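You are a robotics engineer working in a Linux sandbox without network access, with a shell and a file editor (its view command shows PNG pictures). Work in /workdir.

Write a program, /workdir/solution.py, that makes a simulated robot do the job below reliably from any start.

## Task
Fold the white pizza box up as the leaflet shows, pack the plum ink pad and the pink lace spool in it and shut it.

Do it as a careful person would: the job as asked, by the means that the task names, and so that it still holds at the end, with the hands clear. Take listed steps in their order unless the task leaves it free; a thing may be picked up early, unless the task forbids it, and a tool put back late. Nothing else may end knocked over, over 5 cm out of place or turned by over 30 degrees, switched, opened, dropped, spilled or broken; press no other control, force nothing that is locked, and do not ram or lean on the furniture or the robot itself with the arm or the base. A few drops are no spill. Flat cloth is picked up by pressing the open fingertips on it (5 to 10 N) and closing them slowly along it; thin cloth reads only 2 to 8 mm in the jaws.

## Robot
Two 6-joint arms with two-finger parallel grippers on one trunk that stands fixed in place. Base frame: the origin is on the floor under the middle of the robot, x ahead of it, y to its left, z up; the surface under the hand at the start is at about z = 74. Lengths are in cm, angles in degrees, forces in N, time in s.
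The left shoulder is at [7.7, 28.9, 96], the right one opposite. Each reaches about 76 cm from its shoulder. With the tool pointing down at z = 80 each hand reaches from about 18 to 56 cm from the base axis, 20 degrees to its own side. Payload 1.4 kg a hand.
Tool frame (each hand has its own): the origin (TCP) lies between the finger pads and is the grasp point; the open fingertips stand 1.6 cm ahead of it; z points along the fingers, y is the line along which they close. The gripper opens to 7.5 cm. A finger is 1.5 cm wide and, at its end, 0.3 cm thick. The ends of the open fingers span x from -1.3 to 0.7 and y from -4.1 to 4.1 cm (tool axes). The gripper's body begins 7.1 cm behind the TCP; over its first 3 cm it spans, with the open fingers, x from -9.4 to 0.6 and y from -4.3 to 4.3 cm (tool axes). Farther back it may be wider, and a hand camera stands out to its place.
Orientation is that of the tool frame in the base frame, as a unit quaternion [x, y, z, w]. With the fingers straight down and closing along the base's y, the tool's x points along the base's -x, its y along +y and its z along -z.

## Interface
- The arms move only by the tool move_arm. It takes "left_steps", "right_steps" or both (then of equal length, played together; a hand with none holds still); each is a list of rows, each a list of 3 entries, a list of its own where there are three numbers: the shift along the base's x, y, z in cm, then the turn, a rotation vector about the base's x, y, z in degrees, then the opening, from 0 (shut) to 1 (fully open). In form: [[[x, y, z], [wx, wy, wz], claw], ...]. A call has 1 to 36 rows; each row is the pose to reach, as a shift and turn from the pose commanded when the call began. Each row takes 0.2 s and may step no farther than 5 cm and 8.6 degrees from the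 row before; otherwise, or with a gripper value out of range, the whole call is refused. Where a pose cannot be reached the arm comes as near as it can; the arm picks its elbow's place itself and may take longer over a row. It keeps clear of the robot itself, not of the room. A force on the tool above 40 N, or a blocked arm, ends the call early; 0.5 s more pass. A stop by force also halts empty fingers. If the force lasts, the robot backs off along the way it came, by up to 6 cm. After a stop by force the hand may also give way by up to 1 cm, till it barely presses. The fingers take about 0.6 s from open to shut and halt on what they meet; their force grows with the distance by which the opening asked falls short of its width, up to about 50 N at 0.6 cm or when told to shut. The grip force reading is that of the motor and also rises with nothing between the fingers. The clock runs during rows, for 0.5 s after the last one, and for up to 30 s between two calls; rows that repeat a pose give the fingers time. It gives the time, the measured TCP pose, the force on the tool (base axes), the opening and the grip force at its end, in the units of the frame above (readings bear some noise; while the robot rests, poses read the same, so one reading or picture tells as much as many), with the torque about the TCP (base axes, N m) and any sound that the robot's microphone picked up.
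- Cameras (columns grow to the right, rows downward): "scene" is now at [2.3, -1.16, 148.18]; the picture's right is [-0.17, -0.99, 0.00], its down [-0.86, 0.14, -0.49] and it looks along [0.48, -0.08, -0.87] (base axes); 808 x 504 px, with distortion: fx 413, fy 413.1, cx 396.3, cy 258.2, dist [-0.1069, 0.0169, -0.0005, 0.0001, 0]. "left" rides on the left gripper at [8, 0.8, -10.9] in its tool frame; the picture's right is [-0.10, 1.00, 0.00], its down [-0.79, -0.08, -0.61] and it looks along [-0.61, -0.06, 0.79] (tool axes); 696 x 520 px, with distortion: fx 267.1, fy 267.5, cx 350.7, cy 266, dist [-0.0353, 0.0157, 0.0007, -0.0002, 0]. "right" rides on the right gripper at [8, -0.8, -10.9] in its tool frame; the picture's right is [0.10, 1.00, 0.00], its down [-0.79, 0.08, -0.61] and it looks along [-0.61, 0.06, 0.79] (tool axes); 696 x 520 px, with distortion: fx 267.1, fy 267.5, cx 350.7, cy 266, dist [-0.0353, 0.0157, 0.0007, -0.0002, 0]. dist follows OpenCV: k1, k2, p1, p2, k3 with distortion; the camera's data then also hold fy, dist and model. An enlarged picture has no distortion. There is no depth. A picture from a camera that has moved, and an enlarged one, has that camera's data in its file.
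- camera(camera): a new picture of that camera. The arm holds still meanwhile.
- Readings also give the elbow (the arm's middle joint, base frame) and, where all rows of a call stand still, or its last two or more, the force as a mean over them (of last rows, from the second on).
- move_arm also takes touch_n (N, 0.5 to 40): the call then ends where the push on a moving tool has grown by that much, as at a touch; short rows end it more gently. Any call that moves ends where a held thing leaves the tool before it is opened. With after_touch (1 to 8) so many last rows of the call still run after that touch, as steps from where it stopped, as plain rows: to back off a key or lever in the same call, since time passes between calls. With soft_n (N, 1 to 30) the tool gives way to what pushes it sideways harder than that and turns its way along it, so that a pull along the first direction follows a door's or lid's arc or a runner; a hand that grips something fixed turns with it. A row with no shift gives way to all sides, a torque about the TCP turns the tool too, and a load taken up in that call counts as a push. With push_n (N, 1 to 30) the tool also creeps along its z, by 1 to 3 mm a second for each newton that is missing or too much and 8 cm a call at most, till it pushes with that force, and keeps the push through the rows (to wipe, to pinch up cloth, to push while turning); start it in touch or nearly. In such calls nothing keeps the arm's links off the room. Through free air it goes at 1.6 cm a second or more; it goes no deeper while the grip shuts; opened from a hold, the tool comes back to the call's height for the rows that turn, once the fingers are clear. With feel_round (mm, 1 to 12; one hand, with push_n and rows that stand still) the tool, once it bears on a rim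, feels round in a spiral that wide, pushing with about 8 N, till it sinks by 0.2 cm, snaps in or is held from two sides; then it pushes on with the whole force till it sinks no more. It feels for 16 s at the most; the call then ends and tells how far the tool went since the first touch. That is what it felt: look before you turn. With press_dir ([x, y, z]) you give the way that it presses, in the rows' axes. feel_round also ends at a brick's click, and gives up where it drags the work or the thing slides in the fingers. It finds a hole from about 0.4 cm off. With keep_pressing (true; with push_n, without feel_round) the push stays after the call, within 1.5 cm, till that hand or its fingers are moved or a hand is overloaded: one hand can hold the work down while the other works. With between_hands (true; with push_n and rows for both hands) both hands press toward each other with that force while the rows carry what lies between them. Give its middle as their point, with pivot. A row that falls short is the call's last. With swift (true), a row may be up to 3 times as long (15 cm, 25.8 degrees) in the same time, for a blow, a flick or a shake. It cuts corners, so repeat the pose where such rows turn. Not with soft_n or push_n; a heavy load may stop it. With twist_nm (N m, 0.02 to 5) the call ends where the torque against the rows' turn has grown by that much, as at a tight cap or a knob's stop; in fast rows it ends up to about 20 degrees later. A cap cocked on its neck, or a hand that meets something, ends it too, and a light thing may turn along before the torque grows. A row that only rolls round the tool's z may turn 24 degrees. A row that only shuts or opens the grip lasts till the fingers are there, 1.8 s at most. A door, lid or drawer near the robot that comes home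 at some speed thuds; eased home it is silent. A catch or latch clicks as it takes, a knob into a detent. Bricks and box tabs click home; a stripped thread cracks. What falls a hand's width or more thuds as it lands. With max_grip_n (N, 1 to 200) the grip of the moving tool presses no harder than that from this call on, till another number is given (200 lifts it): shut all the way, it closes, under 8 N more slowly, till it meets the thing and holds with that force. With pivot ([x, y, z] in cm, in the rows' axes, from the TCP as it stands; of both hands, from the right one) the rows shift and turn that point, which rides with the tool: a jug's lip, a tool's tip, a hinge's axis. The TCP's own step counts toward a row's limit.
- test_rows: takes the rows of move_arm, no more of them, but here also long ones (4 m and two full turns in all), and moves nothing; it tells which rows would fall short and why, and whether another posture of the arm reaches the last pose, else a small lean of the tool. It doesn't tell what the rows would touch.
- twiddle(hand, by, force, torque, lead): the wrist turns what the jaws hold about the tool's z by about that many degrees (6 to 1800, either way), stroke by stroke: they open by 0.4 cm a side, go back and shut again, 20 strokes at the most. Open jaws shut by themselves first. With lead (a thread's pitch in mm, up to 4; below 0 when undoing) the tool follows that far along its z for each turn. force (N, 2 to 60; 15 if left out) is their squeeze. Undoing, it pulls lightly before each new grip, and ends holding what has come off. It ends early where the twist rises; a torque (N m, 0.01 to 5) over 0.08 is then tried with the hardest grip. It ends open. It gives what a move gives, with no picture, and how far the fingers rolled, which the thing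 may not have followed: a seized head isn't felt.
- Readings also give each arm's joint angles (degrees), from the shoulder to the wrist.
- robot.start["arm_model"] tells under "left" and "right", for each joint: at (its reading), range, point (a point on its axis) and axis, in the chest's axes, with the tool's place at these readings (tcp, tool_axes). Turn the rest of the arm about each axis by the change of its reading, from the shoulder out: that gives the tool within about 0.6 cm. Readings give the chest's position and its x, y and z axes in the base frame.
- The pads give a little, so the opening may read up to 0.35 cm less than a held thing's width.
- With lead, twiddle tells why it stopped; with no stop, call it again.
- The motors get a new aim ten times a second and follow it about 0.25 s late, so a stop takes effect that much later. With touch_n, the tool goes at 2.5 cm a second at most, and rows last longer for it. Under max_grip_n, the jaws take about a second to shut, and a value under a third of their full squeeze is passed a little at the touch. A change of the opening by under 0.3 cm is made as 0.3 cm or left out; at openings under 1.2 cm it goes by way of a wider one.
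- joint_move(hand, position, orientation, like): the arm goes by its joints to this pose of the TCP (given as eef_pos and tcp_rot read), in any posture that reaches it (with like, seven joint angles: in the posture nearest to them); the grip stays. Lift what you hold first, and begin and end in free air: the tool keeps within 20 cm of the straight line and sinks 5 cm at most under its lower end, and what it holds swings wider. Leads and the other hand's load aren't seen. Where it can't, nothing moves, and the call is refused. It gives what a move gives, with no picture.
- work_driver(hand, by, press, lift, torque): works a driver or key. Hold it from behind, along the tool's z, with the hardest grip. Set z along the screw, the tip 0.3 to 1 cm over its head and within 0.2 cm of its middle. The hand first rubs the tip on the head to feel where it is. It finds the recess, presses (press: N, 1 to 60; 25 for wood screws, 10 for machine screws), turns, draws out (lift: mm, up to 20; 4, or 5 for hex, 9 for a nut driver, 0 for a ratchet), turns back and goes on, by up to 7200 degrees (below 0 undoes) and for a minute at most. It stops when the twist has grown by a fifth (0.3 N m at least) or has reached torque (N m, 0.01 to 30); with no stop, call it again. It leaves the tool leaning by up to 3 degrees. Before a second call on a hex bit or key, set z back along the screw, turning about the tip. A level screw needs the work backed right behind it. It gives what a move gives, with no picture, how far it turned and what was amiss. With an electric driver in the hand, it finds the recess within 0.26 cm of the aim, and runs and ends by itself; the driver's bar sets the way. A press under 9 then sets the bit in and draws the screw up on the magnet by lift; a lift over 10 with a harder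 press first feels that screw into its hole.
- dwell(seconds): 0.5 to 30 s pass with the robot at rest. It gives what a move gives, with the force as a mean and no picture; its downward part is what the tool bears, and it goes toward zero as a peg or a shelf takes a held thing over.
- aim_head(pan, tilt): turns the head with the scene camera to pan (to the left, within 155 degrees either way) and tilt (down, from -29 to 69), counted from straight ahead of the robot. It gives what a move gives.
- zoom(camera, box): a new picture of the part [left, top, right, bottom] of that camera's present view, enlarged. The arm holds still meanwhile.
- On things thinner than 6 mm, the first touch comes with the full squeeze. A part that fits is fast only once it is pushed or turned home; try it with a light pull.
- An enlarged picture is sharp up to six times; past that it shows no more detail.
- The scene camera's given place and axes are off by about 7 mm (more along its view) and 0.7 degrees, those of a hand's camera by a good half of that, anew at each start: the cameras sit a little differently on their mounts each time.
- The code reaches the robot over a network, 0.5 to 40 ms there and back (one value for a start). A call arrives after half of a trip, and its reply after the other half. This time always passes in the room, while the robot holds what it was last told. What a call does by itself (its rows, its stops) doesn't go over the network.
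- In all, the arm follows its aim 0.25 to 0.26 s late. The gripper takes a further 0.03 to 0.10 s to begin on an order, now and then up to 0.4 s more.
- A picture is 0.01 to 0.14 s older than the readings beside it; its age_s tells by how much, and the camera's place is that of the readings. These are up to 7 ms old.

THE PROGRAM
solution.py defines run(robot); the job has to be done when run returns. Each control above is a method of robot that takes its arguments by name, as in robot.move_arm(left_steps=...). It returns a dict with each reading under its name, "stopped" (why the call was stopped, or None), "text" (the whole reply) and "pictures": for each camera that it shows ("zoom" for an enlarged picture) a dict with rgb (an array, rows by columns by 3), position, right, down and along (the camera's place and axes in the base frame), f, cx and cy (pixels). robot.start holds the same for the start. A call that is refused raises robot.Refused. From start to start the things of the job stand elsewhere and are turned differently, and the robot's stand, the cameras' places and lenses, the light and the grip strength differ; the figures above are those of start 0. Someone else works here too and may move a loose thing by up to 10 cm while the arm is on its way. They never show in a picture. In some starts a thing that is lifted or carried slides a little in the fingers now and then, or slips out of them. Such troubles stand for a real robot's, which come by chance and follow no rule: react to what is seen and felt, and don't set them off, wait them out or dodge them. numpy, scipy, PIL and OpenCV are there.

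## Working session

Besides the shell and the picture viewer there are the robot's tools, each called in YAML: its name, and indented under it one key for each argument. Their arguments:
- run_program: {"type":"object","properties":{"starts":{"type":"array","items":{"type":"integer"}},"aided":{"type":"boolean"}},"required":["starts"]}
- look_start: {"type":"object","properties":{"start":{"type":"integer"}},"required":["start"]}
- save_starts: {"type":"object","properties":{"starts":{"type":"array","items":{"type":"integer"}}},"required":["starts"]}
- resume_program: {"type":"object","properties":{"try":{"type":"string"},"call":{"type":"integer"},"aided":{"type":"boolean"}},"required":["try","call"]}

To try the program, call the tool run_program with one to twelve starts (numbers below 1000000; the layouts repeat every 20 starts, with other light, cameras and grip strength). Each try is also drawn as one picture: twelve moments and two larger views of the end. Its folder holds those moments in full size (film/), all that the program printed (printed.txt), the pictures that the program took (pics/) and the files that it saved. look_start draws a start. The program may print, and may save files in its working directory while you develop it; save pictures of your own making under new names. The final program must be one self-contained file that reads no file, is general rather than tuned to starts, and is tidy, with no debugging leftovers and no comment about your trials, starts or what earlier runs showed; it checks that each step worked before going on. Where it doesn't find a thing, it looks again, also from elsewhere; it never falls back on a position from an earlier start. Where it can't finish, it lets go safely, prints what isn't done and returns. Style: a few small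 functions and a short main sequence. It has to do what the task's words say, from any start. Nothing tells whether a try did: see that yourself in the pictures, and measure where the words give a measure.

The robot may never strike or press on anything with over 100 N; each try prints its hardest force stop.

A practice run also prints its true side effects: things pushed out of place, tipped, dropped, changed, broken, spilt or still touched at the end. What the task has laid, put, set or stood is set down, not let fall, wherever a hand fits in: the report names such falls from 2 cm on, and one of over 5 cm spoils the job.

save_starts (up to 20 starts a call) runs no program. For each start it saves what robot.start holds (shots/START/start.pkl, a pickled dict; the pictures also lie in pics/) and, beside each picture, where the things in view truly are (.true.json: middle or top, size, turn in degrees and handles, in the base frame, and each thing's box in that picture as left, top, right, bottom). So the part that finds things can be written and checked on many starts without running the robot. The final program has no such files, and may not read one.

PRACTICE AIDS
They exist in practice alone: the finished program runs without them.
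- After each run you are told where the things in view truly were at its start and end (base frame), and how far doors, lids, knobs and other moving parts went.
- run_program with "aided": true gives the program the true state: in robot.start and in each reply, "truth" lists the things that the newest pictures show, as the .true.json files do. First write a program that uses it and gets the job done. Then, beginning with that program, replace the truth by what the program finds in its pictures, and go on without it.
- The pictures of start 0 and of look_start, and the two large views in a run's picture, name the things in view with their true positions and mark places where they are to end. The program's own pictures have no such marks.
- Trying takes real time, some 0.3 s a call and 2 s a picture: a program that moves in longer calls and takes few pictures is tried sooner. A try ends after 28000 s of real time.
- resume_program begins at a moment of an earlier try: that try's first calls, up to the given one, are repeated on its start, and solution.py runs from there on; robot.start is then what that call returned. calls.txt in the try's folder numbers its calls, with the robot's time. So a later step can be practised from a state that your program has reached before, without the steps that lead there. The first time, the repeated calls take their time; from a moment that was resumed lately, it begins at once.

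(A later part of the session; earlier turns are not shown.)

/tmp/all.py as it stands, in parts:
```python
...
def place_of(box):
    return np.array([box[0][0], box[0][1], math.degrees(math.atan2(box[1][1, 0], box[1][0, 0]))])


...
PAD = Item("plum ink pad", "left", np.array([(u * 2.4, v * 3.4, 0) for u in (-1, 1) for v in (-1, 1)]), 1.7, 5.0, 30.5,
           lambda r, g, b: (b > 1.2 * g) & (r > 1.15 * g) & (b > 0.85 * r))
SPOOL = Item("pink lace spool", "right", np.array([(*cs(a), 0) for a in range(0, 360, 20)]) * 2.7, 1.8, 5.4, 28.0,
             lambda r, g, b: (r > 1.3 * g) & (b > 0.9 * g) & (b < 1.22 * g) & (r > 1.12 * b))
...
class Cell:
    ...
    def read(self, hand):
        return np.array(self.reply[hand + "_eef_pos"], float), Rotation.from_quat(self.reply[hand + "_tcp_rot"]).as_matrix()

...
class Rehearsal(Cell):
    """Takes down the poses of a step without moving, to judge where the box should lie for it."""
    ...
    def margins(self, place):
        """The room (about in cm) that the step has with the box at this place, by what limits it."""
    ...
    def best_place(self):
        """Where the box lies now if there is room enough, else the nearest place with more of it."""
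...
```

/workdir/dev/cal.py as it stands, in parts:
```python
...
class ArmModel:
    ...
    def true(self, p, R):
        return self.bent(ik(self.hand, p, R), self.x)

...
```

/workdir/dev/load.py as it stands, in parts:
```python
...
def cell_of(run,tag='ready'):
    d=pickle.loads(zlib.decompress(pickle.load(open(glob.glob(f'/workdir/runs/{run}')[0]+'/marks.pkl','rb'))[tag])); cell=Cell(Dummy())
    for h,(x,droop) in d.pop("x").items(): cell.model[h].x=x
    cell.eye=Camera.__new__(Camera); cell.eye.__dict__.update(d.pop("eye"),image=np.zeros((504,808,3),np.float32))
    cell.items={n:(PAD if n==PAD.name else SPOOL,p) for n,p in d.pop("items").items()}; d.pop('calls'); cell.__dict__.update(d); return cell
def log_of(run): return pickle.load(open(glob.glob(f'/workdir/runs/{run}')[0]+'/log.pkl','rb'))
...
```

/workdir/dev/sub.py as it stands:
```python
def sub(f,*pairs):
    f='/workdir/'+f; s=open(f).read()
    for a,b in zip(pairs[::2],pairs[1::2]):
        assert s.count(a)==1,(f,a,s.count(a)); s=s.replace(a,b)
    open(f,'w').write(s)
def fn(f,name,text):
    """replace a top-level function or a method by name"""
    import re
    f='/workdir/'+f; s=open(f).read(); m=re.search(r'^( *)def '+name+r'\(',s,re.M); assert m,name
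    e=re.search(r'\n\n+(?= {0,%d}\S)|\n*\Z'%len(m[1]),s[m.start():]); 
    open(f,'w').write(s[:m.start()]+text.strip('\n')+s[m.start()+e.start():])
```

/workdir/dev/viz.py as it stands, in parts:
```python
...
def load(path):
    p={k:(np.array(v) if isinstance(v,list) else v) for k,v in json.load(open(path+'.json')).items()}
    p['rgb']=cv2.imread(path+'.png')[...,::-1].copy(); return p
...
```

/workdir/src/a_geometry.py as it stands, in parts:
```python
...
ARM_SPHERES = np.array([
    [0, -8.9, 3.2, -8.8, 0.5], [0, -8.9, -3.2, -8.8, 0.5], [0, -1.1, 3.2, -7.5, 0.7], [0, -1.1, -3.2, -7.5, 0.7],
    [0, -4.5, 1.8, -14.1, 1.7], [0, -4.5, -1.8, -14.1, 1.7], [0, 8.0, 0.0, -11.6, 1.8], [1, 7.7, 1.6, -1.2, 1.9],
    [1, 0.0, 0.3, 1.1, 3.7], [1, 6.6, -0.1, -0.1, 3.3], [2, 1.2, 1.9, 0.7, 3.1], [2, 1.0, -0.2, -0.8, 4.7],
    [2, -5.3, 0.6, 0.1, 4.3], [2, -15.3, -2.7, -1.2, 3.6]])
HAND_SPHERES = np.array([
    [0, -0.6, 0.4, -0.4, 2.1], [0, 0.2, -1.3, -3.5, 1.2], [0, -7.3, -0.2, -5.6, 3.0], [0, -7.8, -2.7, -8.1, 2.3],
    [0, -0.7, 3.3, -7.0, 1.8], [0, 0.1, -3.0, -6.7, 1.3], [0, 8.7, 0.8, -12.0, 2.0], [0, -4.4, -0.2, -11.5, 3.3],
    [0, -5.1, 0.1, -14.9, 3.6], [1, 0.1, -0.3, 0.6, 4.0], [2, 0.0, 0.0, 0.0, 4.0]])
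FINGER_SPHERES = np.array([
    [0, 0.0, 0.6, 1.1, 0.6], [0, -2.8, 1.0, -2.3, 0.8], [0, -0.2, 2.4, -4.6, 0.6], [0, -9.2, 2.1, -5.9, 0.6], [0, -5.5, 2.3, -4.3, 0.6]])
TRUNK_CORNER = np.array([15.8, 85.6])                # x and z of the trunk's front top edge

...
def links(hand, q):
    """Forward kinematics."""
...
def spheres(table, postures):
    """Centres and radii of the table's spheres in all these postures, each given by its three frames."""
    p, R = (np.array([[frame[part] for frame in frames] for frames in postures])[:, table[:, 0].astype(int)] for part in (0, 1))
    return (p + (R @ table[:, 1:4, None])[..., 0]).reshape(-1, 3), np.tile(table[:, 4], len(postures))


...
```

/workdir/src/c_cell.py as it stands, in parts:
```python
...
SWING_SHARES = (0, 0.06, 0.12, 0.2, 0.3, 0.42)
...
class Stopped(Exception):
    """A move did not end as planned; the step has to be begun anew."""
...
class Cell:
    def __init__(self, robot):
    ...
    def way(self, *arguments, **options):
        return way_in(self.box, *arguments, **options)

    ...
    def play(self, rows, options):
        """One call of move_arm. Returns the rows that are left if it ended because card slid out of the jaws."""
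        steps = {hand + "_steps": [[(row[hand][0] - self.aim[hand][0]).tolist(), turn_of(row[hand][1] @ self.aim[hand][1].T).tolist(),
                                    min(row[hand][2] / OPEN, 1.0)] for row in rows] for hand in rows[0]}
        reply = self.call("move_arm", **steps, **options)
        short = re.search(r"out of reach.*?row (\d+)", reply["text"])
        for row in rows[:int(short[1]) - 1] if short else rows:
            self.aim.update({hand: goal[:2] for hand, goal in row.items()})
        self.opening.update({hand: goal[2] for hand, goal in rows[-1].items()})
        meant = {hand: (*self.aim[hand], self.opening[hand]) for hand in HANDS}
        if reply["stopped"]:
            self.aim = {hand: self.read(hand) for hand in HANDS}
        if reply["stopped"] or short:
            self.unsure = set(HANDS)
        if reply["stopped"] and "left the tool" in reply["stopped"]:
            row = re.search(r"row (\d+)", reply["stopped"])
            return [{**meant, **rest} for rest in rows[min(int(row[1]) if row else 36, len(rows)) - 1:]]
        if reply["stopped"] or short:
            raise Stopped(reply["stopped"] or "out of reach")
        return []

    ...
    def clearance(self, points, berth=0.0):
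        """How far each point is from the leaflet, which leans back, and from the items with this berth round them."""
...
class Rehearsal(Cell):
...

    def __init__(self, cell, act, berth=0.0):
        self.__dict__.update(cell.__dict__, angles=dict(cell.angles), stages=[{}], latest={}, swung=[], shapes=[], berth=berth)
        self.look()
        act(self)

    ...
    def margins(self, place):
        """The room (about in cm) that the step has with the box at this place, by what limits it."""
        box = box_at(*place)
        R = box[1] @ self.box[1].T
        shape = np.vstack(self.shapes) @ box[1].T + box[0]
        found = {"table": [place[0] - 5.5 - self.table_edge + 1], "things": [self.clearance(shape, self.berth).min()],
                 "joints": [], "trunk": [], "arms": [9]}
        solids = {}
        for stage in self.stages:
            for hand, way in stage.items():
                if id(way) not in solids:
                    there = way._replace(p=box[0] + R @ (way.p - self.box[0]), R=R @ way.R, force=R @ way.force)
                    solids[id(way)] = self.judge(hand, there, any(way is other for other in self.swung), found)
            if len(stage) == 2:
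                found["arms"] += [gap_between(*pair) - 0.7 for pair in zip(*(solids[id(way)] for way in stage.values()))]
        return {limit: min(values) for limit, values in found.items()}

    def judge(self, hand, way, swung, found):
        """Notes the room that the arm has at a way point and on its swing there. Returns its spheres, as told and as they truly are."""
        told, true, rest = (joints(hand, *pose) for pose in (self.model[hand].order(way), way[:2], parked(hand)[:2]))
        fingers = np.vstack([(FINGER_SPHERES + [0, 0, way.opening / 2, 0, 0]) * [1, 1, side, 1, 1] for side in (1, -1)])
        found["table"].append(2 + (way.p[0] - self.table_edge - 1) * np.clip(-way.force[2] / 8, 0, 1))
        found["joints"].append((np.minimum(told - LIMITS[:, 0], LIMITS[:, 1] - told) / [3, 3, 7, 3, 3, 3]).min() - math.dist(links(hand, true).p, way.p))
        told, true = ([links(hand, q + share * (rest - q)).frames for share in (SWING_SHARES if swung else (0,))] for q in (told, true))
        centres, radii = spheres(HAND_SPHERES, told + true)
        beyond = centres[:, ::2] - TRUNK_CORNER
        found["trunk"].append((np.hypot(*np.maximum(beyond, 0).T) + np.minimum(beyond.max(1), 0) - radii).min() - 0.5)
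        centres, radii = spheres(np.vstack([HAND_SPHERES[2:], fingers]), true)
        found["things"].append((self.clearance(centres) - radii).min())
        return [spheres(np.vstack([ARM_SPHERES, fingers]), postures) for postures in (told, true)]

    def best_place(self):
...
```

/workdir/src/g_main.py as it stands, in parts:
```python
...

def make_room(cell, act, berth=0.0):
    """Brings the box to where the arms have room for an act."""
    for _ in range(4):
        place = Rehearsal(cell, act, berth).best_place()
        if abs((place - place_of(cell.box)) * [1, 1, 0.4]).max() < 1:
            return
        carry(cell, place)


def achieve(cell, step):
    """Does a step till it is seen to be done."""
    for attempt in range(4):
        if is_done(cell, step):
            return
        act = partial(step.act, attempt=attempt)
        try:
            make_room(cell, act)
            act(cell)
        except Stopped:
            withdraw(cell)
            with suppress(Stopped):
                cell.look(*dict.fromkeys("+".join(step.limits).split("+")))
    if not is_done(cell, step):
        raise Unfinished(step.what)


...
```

```bash
cd /workdir && cat > dev/jumps.py <<'E'
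"""jumps.py run...: true moves of pad / spool, call by call (first and last of each run of moves)"""
exec(open('/workdir/dev/load.py').read())
for run in sys.argv[1:]:
    log,_=log_of(run); last={}; print('---',run)
    for n,c,w,a,r in log:
        t=r.get('truth') or []; t=t['things'] if isinstance(t,dict) else t
        for x in t:
            if x['name'] in (PAD.name,SPOOL.name) and 'centre' in x:
                p=np.array([*x['centre'],x['yaw'],x['tilt']]); k=x['name']; h='left' if k==PAD.name else 'right'
                if k in last and np.linalg.norm((p-last[k])[:3])>.25:
                    R=Rotation.from_quat(r[h+'_tcp_rot']).as_matrix()
                    print(n,w[:14],k[:4],p.round(1),'in tool',(R.T@(p[:3]-r[h+'_eef_pos'])).round(1),'w',r[h+'_width'])
                if k not in last or np.linalg.norm((p-last[k])[:3])>.25: last[k]=p
E
python3 dev/jumps.py 090_start25 090_start26 090_start27 090_start21 089_start30
```

```text
--- 090_start25
430 bring<pack<sto plum [45.9  7.3 80.7 92.   1. ] in tool [-0.3  0.   1.4] w 4.99
431 bring<pack<sto plum [45.8  7.3 75.9 92.   0. ] in tool [-0.3  0.   1.4] w 4.99
432 bring<pack<sto plum [45.8  7.2 75.2 92.   0. ] in tool [-0.3  0.   1.2] w 4.99
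445 bring<pack<sto pink [ 28.9  -3.2  80.9 -80.    1. ] in tool [0.1 0.3 1.4] w 5.3
446 bring<pack<sto pink [ 40.8   0.9  80.8 -98.    0. ] in tool [0.2 0.1 1.3] w 5.3
447 bring<pack<sto pink [ 40.7   0.9  75.9 -98.    0. ] in tool [0.3 0.1 1.3] w 5.3
448 bring<pack<sto pink [ 40.7   0.9  75.2 -99.    0. ] in tool [0.3 0.  1.2] w 5.3
462 shut plum [46.1  7.2 75.1 93.   0. ] in tool [-1.   2.2  7.6] w 0.0
464 shut plum [46.1  7.9 75.1 93.   0. ] in tool [ 1.3 -0.9 17.1] w 1.01
464 shut pink [ 40.9   1.6  75.2 -98.    0. ] in tool [ 3.6 -0.4  3.7] w 7.49
--- 090_start26
451 pick<pack<stow plum [  56.6   42.7   74.9 -115.     0. ] in tool [1.2 0.2 1.5] w 5.03
452 bring<pack<sto plum [ 46.8   9.2  80.9 104.    5. ] in tool [1.8 0.4 1.4] w 5.03
453 bring<pack<sto plum [ 46.6   9.3  76.  104.    5. ] in tool [1.9 0.3 1.4] w 5.03
454 bring<pack<sto plum [ 46.6   9.3  75.3 104.    4. ] in tool [1.9 0.4 1.2] w 5.03
467 bring<pack<sto pink [  34.9   -2.9   84.2 -104.     0. ] in tool [-1.3  0.1  1.3] w 5.29
468 bring<pack<sto pink [  43.2    1.7   80.8 -113.     4. ] in tool [-0.9  0.1  1.2] w 5.29
469 bring<pack<sto pink [  43.2    1.9   75.8 -113.     4. ] in tool [-0.9  0.1  1.2] w 5.29
470 bring<pack<sto pink [  43.1    1.9   75.4 -114.     4. ] in tool [-1.   0.1  1. ] w 5.29
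480 carry<make_roo plum [43.2  8.2 75.2 94.   0. ] in tool [-2.6 -3.5  4.3] w 0.89
480 carry<make_roo pink [  38.4    1.6   75.2 -124.     0. ] in tool [-33.8  27.7  23. ] w 7.51
491 shut pink [  38.6    1.4   75.2 -124.     0. ] in tool [ 3.9 -1.4  5.5] w 7.51
495 shut plum [43.4  8.7 75.1 95.   0. ] in tool [ 2.9 -0.3 17.7] w 1.0
495 shut pink [  38.7    2.    75.2 -123.     0. ] in tool [3.6 0.5 4. ] w 7.47
--- 090_start27
298 raise_front plum [ 40.6  29.2  75.  -80.    3. ] in tool [-4.5  6.6 -5.2] w 5.92
398 bring<pack<sto plum [ 42.9   9.   80.9 -94.    1. ] in tool [ 0.3 -0.3  1.2] w 4.97
399 bring<pack<sto plum [ 42.8   8.9  75.9 -94.    0. ] in tool [ 0.3 -0.2  1.3] w 4.97
400 bring<pack<sto plum [ 42.7   8.9  75.1 -94.    0. ] in tool [ 0.1 -0.2  1.3] w 4.97
413 bring<pack<sto pink [ 26.8   0.9  82.3 -75.    0. ] in tool [-1.   0.2  1.5] w 5.31
414 bring<pack<sto pink [ 37.1   3.5  80.7 -92.    0. ] in tool [-0.8  0.3  1.5] w 5.31
415 bring<pack<sto pink [ 37.    3.4  75.8 -92.    0. ] in tool [-0.8  0.3  1.5] w 5.31
416 bring<pack<sto pink [ 37.2   3.5  75.2 -92.    0. ] in tool [-0.7  0.2  1.4] w 5.31
430 shut plum [ 42.9   9.3  75.1 -93.    0. ] in tool [-1.   2.6  7.4] w 0.0
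430 shut pink [ 37.4   3.8  75.2 -91.    0. ] in tool [ 3.9 -0.4  4.9] w 7.51
--- 090_start21
75 bring<put_asid plum [ 26.8  36.4  79.5 -90.    0. ] in tool [-0.1  0.1  1.2] w 4.96
76 bring<put_asid plum [ 26.4  36.3  75.6 -90.    0. ] in tool [-0.2  0.1  1.1] w 4.96
77 bring<put_asid plum [ 26.4  36.2  74.9 -90.    0. ] in tool [-0.1  0.1  1. ] w 4.96
--- 089_start30
75 bring<put_asid plum [ 28.8  32.9  79.1 -89.    0. ] in tool [-0.  -0.1  0.8] w 4.98
76 bring<put_asid plum [ 28.9  33.1  75.7 -89.    0. ] in tool [ 0.  -0.1  0.8] w 4.98
77 bring<put_asid plum [ 28.7  33.   74.9 -89.    0. ] in tool [ 0.1 -0.1  0.7] w 4.98
204 carry<make_roo plum [ 28.7  34.4  74.8 -77.    0. ] in tool [ 20.1 -21.2  -1.2] w 0.21
512 bring<pack<sto plum [ 41.9   7.9  80.5 -86.    2. ] in tool [-0.1  0.1  1.7] w 4.96
513 bring<pack<sto plum [ 41.7   7.9  75.5 -86.    2. ] in tool [-0.1 -0.   1.6] w 4.96
514 bring<pack<sto plum [ 41.7   7.9  75.1 -86.    0. ] in tool [-0.1 -0.   1.5] w 4.96
526 pick<pack<stow pink [ 31.8 -37.7  74.9 -82.    0. ] in tool [-0.3 -0.3  0.9] w 5.31
527 bring<pack<sto pink [ 31.5  -0.3  84.4 -71.    1. ] in tool [-2.4  0.1  1.3] w 5.31
528 bring<pack<sto pink [ 36.8   1.6  81.  -81.    1. ] in tool [-2.1  0.3  1.3] w 5.31
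529 bring<pack<sto pink [ 36.8   1.6  76.  -81.    0. ] in tool [-2.1  0.4  1.2] w 5.31
530 bring<pack<sto pink [ 36.8   1.7  75.2 -81.    0. ] in tool [-2.1  0.3  1.2] w 5.31
542 shut pink [ 37.    1.5  75.2 -81.    0. ] in tool [ 3.9 -0.5  5.6] w 7.5
546 shut plum [ 41.8   8.3  75.1 -85.    0. ] in tool [ 1.8 -0.8 17.8] w 0.99
546 shut pink [ 37.    2.   75.2 -80.    0. ] in tool [3.6 1.5 3.9] w 7.48
555 shut plum [ 41.9   7.8  75.1 -84.    0. ] in tool [-0.6  1.   8.7] w 1.09
555 shut pink [ 37.1   1.4  75.2 -80.    0. ] in tool [ 4.3 -1.4  7.6] w 7.5
558 shut plum [ 41.9   7.5  75.1 -84.    0. ] in tool [ 0.   5.7 11.3] w 0.0
558 shut pink [ 37.1   1.1  75.2 -80.    0. ] in tool [ 4.  -0.2  5.5] w 7.5
559 shut plum [ 41.8   8.9  75.1 -85.    0. ] in tool [-1.2  6.8  7.4] w 0.0
559 shut pink [ 36.9   2.6  75.2 -81.    0. ] in tool [ 3.9 -0.9  6.3] w 7.5
560 shut plum [ 41.8   9.4  75.1 -84.    0. ] in tool [-1.5  3.5  6.1] w 0.0
560 shut pink [ 37.    3.   75.2 -80.    0. ] in tool [4.1 0.5 5.3] w 7.5
571 shut plum [ 41.9   8.8  75.1 -84.    0. ] in tool [-0.8  1.2  8.8] w 1.06
571 shut pink [ 37.1   2.5  75.2 -80.    0. ] in tool [ 4.6 -1.4  7.7] w 7.5
574 shut plum [ 41.9   8.4  75.1 -84.    0. ] in tool [-0.   5.7 11.3] w 0.0
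574 shut pink [ 37.1   2.   75.2 -80.    0. ] in tool [ 3.8 -0.2  5.5] w 7.5
575 shut plum [ 41.8   9.8  75.1 -84.    0. ] in tool [-1.2  7.   7.5] w 0.0
575 shut pink [ 37.    3.5  75.2 -80.    0. ] in tool [ 3.9 -0.8  6.2] w 7.5
576 shut plum [ 41.8  10.4  75.1 -84.    0. ] in tool [-1.6  3.6  6.1] w 0.0
576 shut pink [ 37.1   4.   75.2 -80.    0. ] in tool [3.9 0.6 5.3] w 7.5
590 carry<make_roo plum [ 41.6   9.8  75.1 -85.    0. ] in tool [-0.9 -5.3  4. ] w 0.9
590 carry<make_roo pink [ 36.8   3.5  75.2 -81.    0. ] in tool [-34.1  31.6  23.2] w 7.5
592 release_wall<s plum [ 41.    9.   75.1 -84.    0. ] in tool [-1.  -5.3 11.2] w 2.98
592 release_wall<s pink [ 36.3   2.6  75.2 -80.    0. ] in tool [-33.1  31.2  23.2] w 7.5
598 shut plum [ 41.    8.7  75.1 -84.    0. ] in tool [1.8 1.2 8. ] w 0.99
598 shut pink [ 36.3   2.3  75.2 -80.    0. ] in tool [ 6.6 -1.4  7.5] w 7.5
601 shut plum [ 41.1   8.3  75.1 -84.    0. ] in tool [ 2.3  5.7 10.7] w 0.0
601 shut pink [ 36.3   1.9  75.2 -81.    0. ] in tool [ 6.5 -0.2  5.2] w 7.5
602 shut plum [ 40.9   9.8  75.1 -83.    0. ] in tool [1.2 7.2 6.7] w 0.0
602 shut pink [ 36.2   3.3  75.2 -79.    0. ] in tool [ 6.4 -1.   6. ] w 7.5
603 shut plum [ 40.8  10.3  75.1 -82.    0. ] in tool [1.1 3.8 5.5] w 0.0
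603 shut pink [ 36.3   3.8  75.2 -78.    0. ] in tool [6.4 0.4 5.1] w 7.5
```

```bash
cd /workdir && cat > /tmp/t2.py <<'E'
exec(open('/workdir/dev/load.py').read())
run='090_start27'; cell=cell_of(run,'lift the front')
print({k:v[1] for k,v in cell.items.items()},cell.table_edge)
R=Rehearsal(cell,partial(raise_front,attempt=0))
f=lambda p:print(np.round(p,1),{k:round(float(v),2) for k,v in R.margins(np.array(p,float)).items()})
f(place_of(cell.box)); f(R.best_place())
for p in ([38.5,6.9,1],[38,2,0],[38,0,0],[38,-2,0],[38,4,15],[38,4,-15],[41,2,0]): f(p)
E
python3 /tmp/t2.py; python3 - <<'E'
import json,glob
for s in range(20):
    T=json.load(open(glob.glob(f'/workdir/shots/{s}/pics/*scene*.true.json')[0])); T=T['things'] if isinstance(T,dict) else T
    d={t['name']:t for t in T}
    print(s,[(k[:4],[round(v) for v in d[k]['centre'][:2]]) for k in ('white pizza box','plum ink pad','pink lace spool','pink t-shirt') if k in d and 'centre' in d[k]])
E
```

```text
{'plum ink pad': array([41.13, 35.62, 10.95]), 'pink lace spool': array([ 37.49, -29.7 , -89.4 ])} 19.5
[36.9  7.4  1.3] {'table': 2.0, 'things': -0.3, 'joints': 5.03, 'trunk': 5.6, 'arms': 3.15}
[38.5  6.6  0.6] {'table': 2.0, 'things': 0.41, 'joints': 5.7, 'trunk': 7.62, 'arms': 3.15}
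[38.5  6.9  1. ] {'table': 2.0, 'things': 0.41, 'joints': 5.63, 'trunk': 7.36, 'arms': 3.15}
[38  2  0] {'table': 2.0, 'things': -1.66, 'joints': 5.28, 'trunk': 7.44, 'arms': 3.15}
[38  0  0] {'table': 2.0, 'things': -1.03, 'joints': 5.15, 'trunk': 7.47, 'arms': 3.15}
[38 -2  0] {'table': 2.0, 'things': 0.95, 'joints': 5.1, 'trunk': 7.49, 'arms': 3.15}
[38  4 15] {'table': 2.0, 'things': -0.34, 'joints': 2.28, 'trunk': -0.11, 'arms': 3.15}
[ 38   4 -15] {'table': 2.0, 'things': -0.99, 'joints': 4.95, 'trunk': 5.37, 'arms': 3.15}
[41  2  0] {'table': 2.0, 'things': -1.66, 'joints': 6.43, 'trunk': 10.47, 'arms': 3.15}
0 [('whit', [42, 3]), ('plum', [51, 29]), ('pink', [51, -40])]
1 [('whit', [32, -1]), ('plum', [32, 28]), ('pink', [35, -39])]
2 [('whit', [31, -10]), ('plum', [36, 18]), ('pink', [32, -50])]
3 [('whit', [33, -2]), ('plum', [33, 26]), ('pink', [30, -41])]
4 [('whit', [42, -6]), ('plum', [50, 22]), ('pink', [53, -41]), ('pink', [66, 46])]
5 [('whit', [46, 5]), ('plum', [50, 38]), ('pink', [46, -35])]
6 [('whit', [51, 12]), ('plum', [57, 42]), ('pink', [51, -31])]
7 [('whit', [38, 10]), ('plum', [41, 36]), ('pink', [38, -29])]
8 [('whit', [47, 3]), ('plum', [40, 27]), ('pink', [42, -35])]
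9 [('whit', [37, -6]), ('plum', [41, 21]), ('pink', [47, -43])]
10 [('whit', [28, 0]), ('plum', [36, 26]), ('pink', [32, -38])]
11 [('whit', [42, 14]), ('plum', [41, 41]), ('pink', [40, -30])]
12 [('whit', [43, 2]), ('plum', [53, 28]), ('pink', [52, -36])]
13 [('whit', [42, -8]), ('plum', [47, 21]), ('pink', [49, -50])]
14 [('whit', [27, 3]), ('plum', [32, 35]), ('pink', [36, -36])]
15 [('whit', [27, 3]), ('plum', [33, 38]), ('pink', [38, -35])]
16 [('whit', [28, 4]), ('plum', [36, 31]), ('pink', [36, -39]), ('pink', [52, 51])]
17 [('whit', [36, 5]), ('plum', [47, 34]), ('pink', [48, -31])]
18 [('whit', [36, 6]), ('plum', [41, 32]), ('pink', [37, -38])]
19 [('whit', [36, -15]), ('plum', [45, 19]), ('pink', [45, -49])]
```

```bash
cd /workdir && cat > /tmp/e.py <<'E'
exec(open('/workdir/dev/sub.py').read())
s=open('src/a_geometry.py').read()
a=s.index('HAND_SPHERES = np.array(['); b=s.index('FINGER_SPHERES = ')
open('src/a_geometry.py','w').write((s[:a]+s[b:]).replace('np.array([15.8, 85.6])','np.array([16.2, 85.5])'))
sub('src/c_cell.py',
'''    def __init__(self, cell, act, berth=0.0):
        self.__dict__.update(cell.__dict__, angles=dict(cell.angles), stages=[{}], latest={}, swung=[], shapes=[], berth=berth)
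''','''    def __init__(self, cell, act, berth=0.0, refusals=""):
        self.__dict__.update(cell.__dict__, angles=dict(cell.angles), stages=[{}], latest={}, swung=[], shapes=[], berth=berth)
        self.caution = {limit: 1.5 * refusals.count(words) for limit, words in (("trunk", "body"), ("arms", "other arm"), ("joints", "joint"))}
''',
'return {limit: min(values) for limit, values in found.items()}','return {limit: min(values) - self.caution.get(limit, 0) for limit, values in found.items()}',
'''        fingers = np.vstack([(FINGER_SPHERES + [0, 0, way.opening / 2, 0, 0]) * [1, 1, side, 1, 1] for side in (1, -1)])
''','''        table = np.vstack([ARM_SPHERES, *((FINGER_SPHERES + [0, 0, way.opening / 2, 0, 0]) * [1, 1, side, 1, 1] for side in (1, -1))])
''',
'''        told, true = ([links(hand, q + share * (rest - q)).frames for share in (SWING_SHARES if swung else (0,))] for q in (told, true))
        centres, radii = spheres(HAND_SPHERES, told + true)
        beyond = centres[:, ::2] - TRUNK_CORNER
        found["trunk"].append((np.hypot(*np.maximum(beyond, 0).T) + np.minimum(beyond.max(1), 0) - radii).min() - 0.5)
        centres, radii = spheres(np.vstack([HAND_SPHERES[2:], fingers]), true)
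        found["things"].append((self.clearance(centres) - radii).min())
        return [spheres(np.vstack([ARM_SPHERES, fingers]), postures) for postures in (told, true)]
''','''        told, true = (spheres(table, [links(hand, q + share * (rest - q)).frames for share in (SWING_SHARES if swung else (0,))])
                      for q in (told, true))
        for centres, radii in (told, true):
            beyond = centres[:, ::2] - TRUNK_CORNER
            found["trunk"].append((np.hypot(*np.maximum(beyond, 0).T) + np.minimum(beyond.max(1), 0) - radii).min() - 0.7)
        found["things"].append((self.clearance(true[0], 1) - true[1]).min())
        return told, true
''',
'''short = re.search(r"out of reach.*?row (\\d+)", reply["text"])''','''short = re.search(r"out of reach.*?row (\\d+).*", reply["text"])''',
'raise Stopped(reply["stopped"] or "out of reach")','raise Stopped(reply["stopped"] or short[0])')
sub('src/g_main.py','def make_room(cell, act, berth=0.0):','def make_room(cell, act, **options):','Rehearsal(cell, act, berth).best_place()','Rehearsal(cell, act, **options).best_place()',
'''    for attempt in range(4):
        if is_done''','''    refusals = ""
    for attempt in range(4):
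        if is_done''','''            make_room(cell, act)
            act(cell)
        except Stopped:
''','''            make_room(cell, act, refusals=refusals)
            act(cell)
        except Stopped as why:
            refusals += str(why)
''')
E
python3 /tmp/e.py && grep -n HAND_SPHERES src/*.py dev/*.py | cut -c1-80; sed -i 's/"ready"/TAG/' /dev/null; python3 dev/room.py . '' 21,26 2>&1 | cut -c1-110
```

```text
dev/bodyfit.py:17:        g=np.array([gaps(HAND_SPHERES,TRUNK_CORNER,b)[0].min()
dev/swings.py:30:            c,r=spheres(np.vstack([HAND_SPHERES[2:],f]),fr)
dev/swings.py:32:            c,r=spheres(HAND_SPHERES,links(h,joints(h,*s.model[
dev/x7.py:14:                    c,rad=spheres(HAND_SPHERES,[links(h,joints(h,w.
far table 21,26
   crease the near side    44 9 9                     |44 12 8                    
   crease the far side     =                          |=                          
   bend the far side       =                          |40 9 -9                    
   stand the far side up   =                          |=                          
   stand the near side up  =                          |=                          
   fold the far front ear  =                          |=                          
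   fold the near front ea  =                          |=                          
   fold the far back ear   41 7 1                     |40 5 -4                    
   fold the near back ear  =                          |=                          
   lift the front          =                          |=                          
   raise the front wall    =                          |=                          
   lock the inner wall     =                          |=                          
   raise the back wall     =                          |=                          
   fold the near wing in   47 12 -5                   |46 10 -8                   
   fold the far wing in    41 10 -13                  |40 10 -17                  
   fold the flap in        40 7 -5                    |41 7 -7                    
   shut                    =                          |=                          
near leaflet 21,26
   crease the near side    35 -1 17                   |= ar1.1                    
   crease the far side     37 -2 10                   |36 1 10                    
   bend the far side       35 -1 7                    |32 3 -6                    
   stand the far side up   =                          |=                          
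   stand the near side up  39 6 1                     |38 7 -2                    
   fold the far front ear  37 6 5                     |37 7 4                     
   fold the near front ea  =                          |=                          
   fold the far back ear   =                          |=                          
   fold the near back ear  =                          |=                          
   lift the front          =                          |=                          
   raise the front wall    =                          |=                          
   lock the inner wall     =                          |=                          
   raise the back wall     39 6 -0                    |39 7 -1                    
   fold the near wing in   43 13 -2 tr1.1             |43 14 -3                   
   fold the far wing in    39 10 -10                  |38 12 -13                  
   fold the flap in        39 8 -3                    |39 9 -3 ar1.2              
   shut                    =                          |=                          
layout 3 21,26
   crease the near side    39 5 1                     |37 5 -10                   
   crease the far side     =                          |39 5 6                     
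   bend the far side       =                          |39 6 -8                    
   stand the far side up   =                          |=                          
   stand the near side up  =                          |=                          
   fold the far front ear  =                          |=                          
   fold the near front ea  =                          |=                          
   fold the far back ear   =                          |=                          
   fold the near back ear  =                          |40 6 0                     
   lift the front          =                          |=                          
   raise the front wall    =                          |=                          
   lock the inner wall     =                          |=                          
   raise the back wall     =                          |=                          
   fold the near wing in   47 12 -5                   |46 11 -8                   
   fold the far wing in    41 10 -13                  |40 10 -16                  
   fold the flap in        40 6 -2                    |40 6 -7                    
   shut                    =                          |=                          sed: couldn't edit /dev/null: not a regular file
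```

```bash
cd /workdir && ls && wc -l src/*.py
```

```text
bak
dev
pics
runs
shots
solution.py
src
start0
  247 src/a_geometry.py
  294 src/b_seeing.py
  287 src/c_cell.py
   78 src/d_survey.py
  417 src/e_folding.py
  131 src/f_packing.py
  138 src/g_main.py
 1592 total
```

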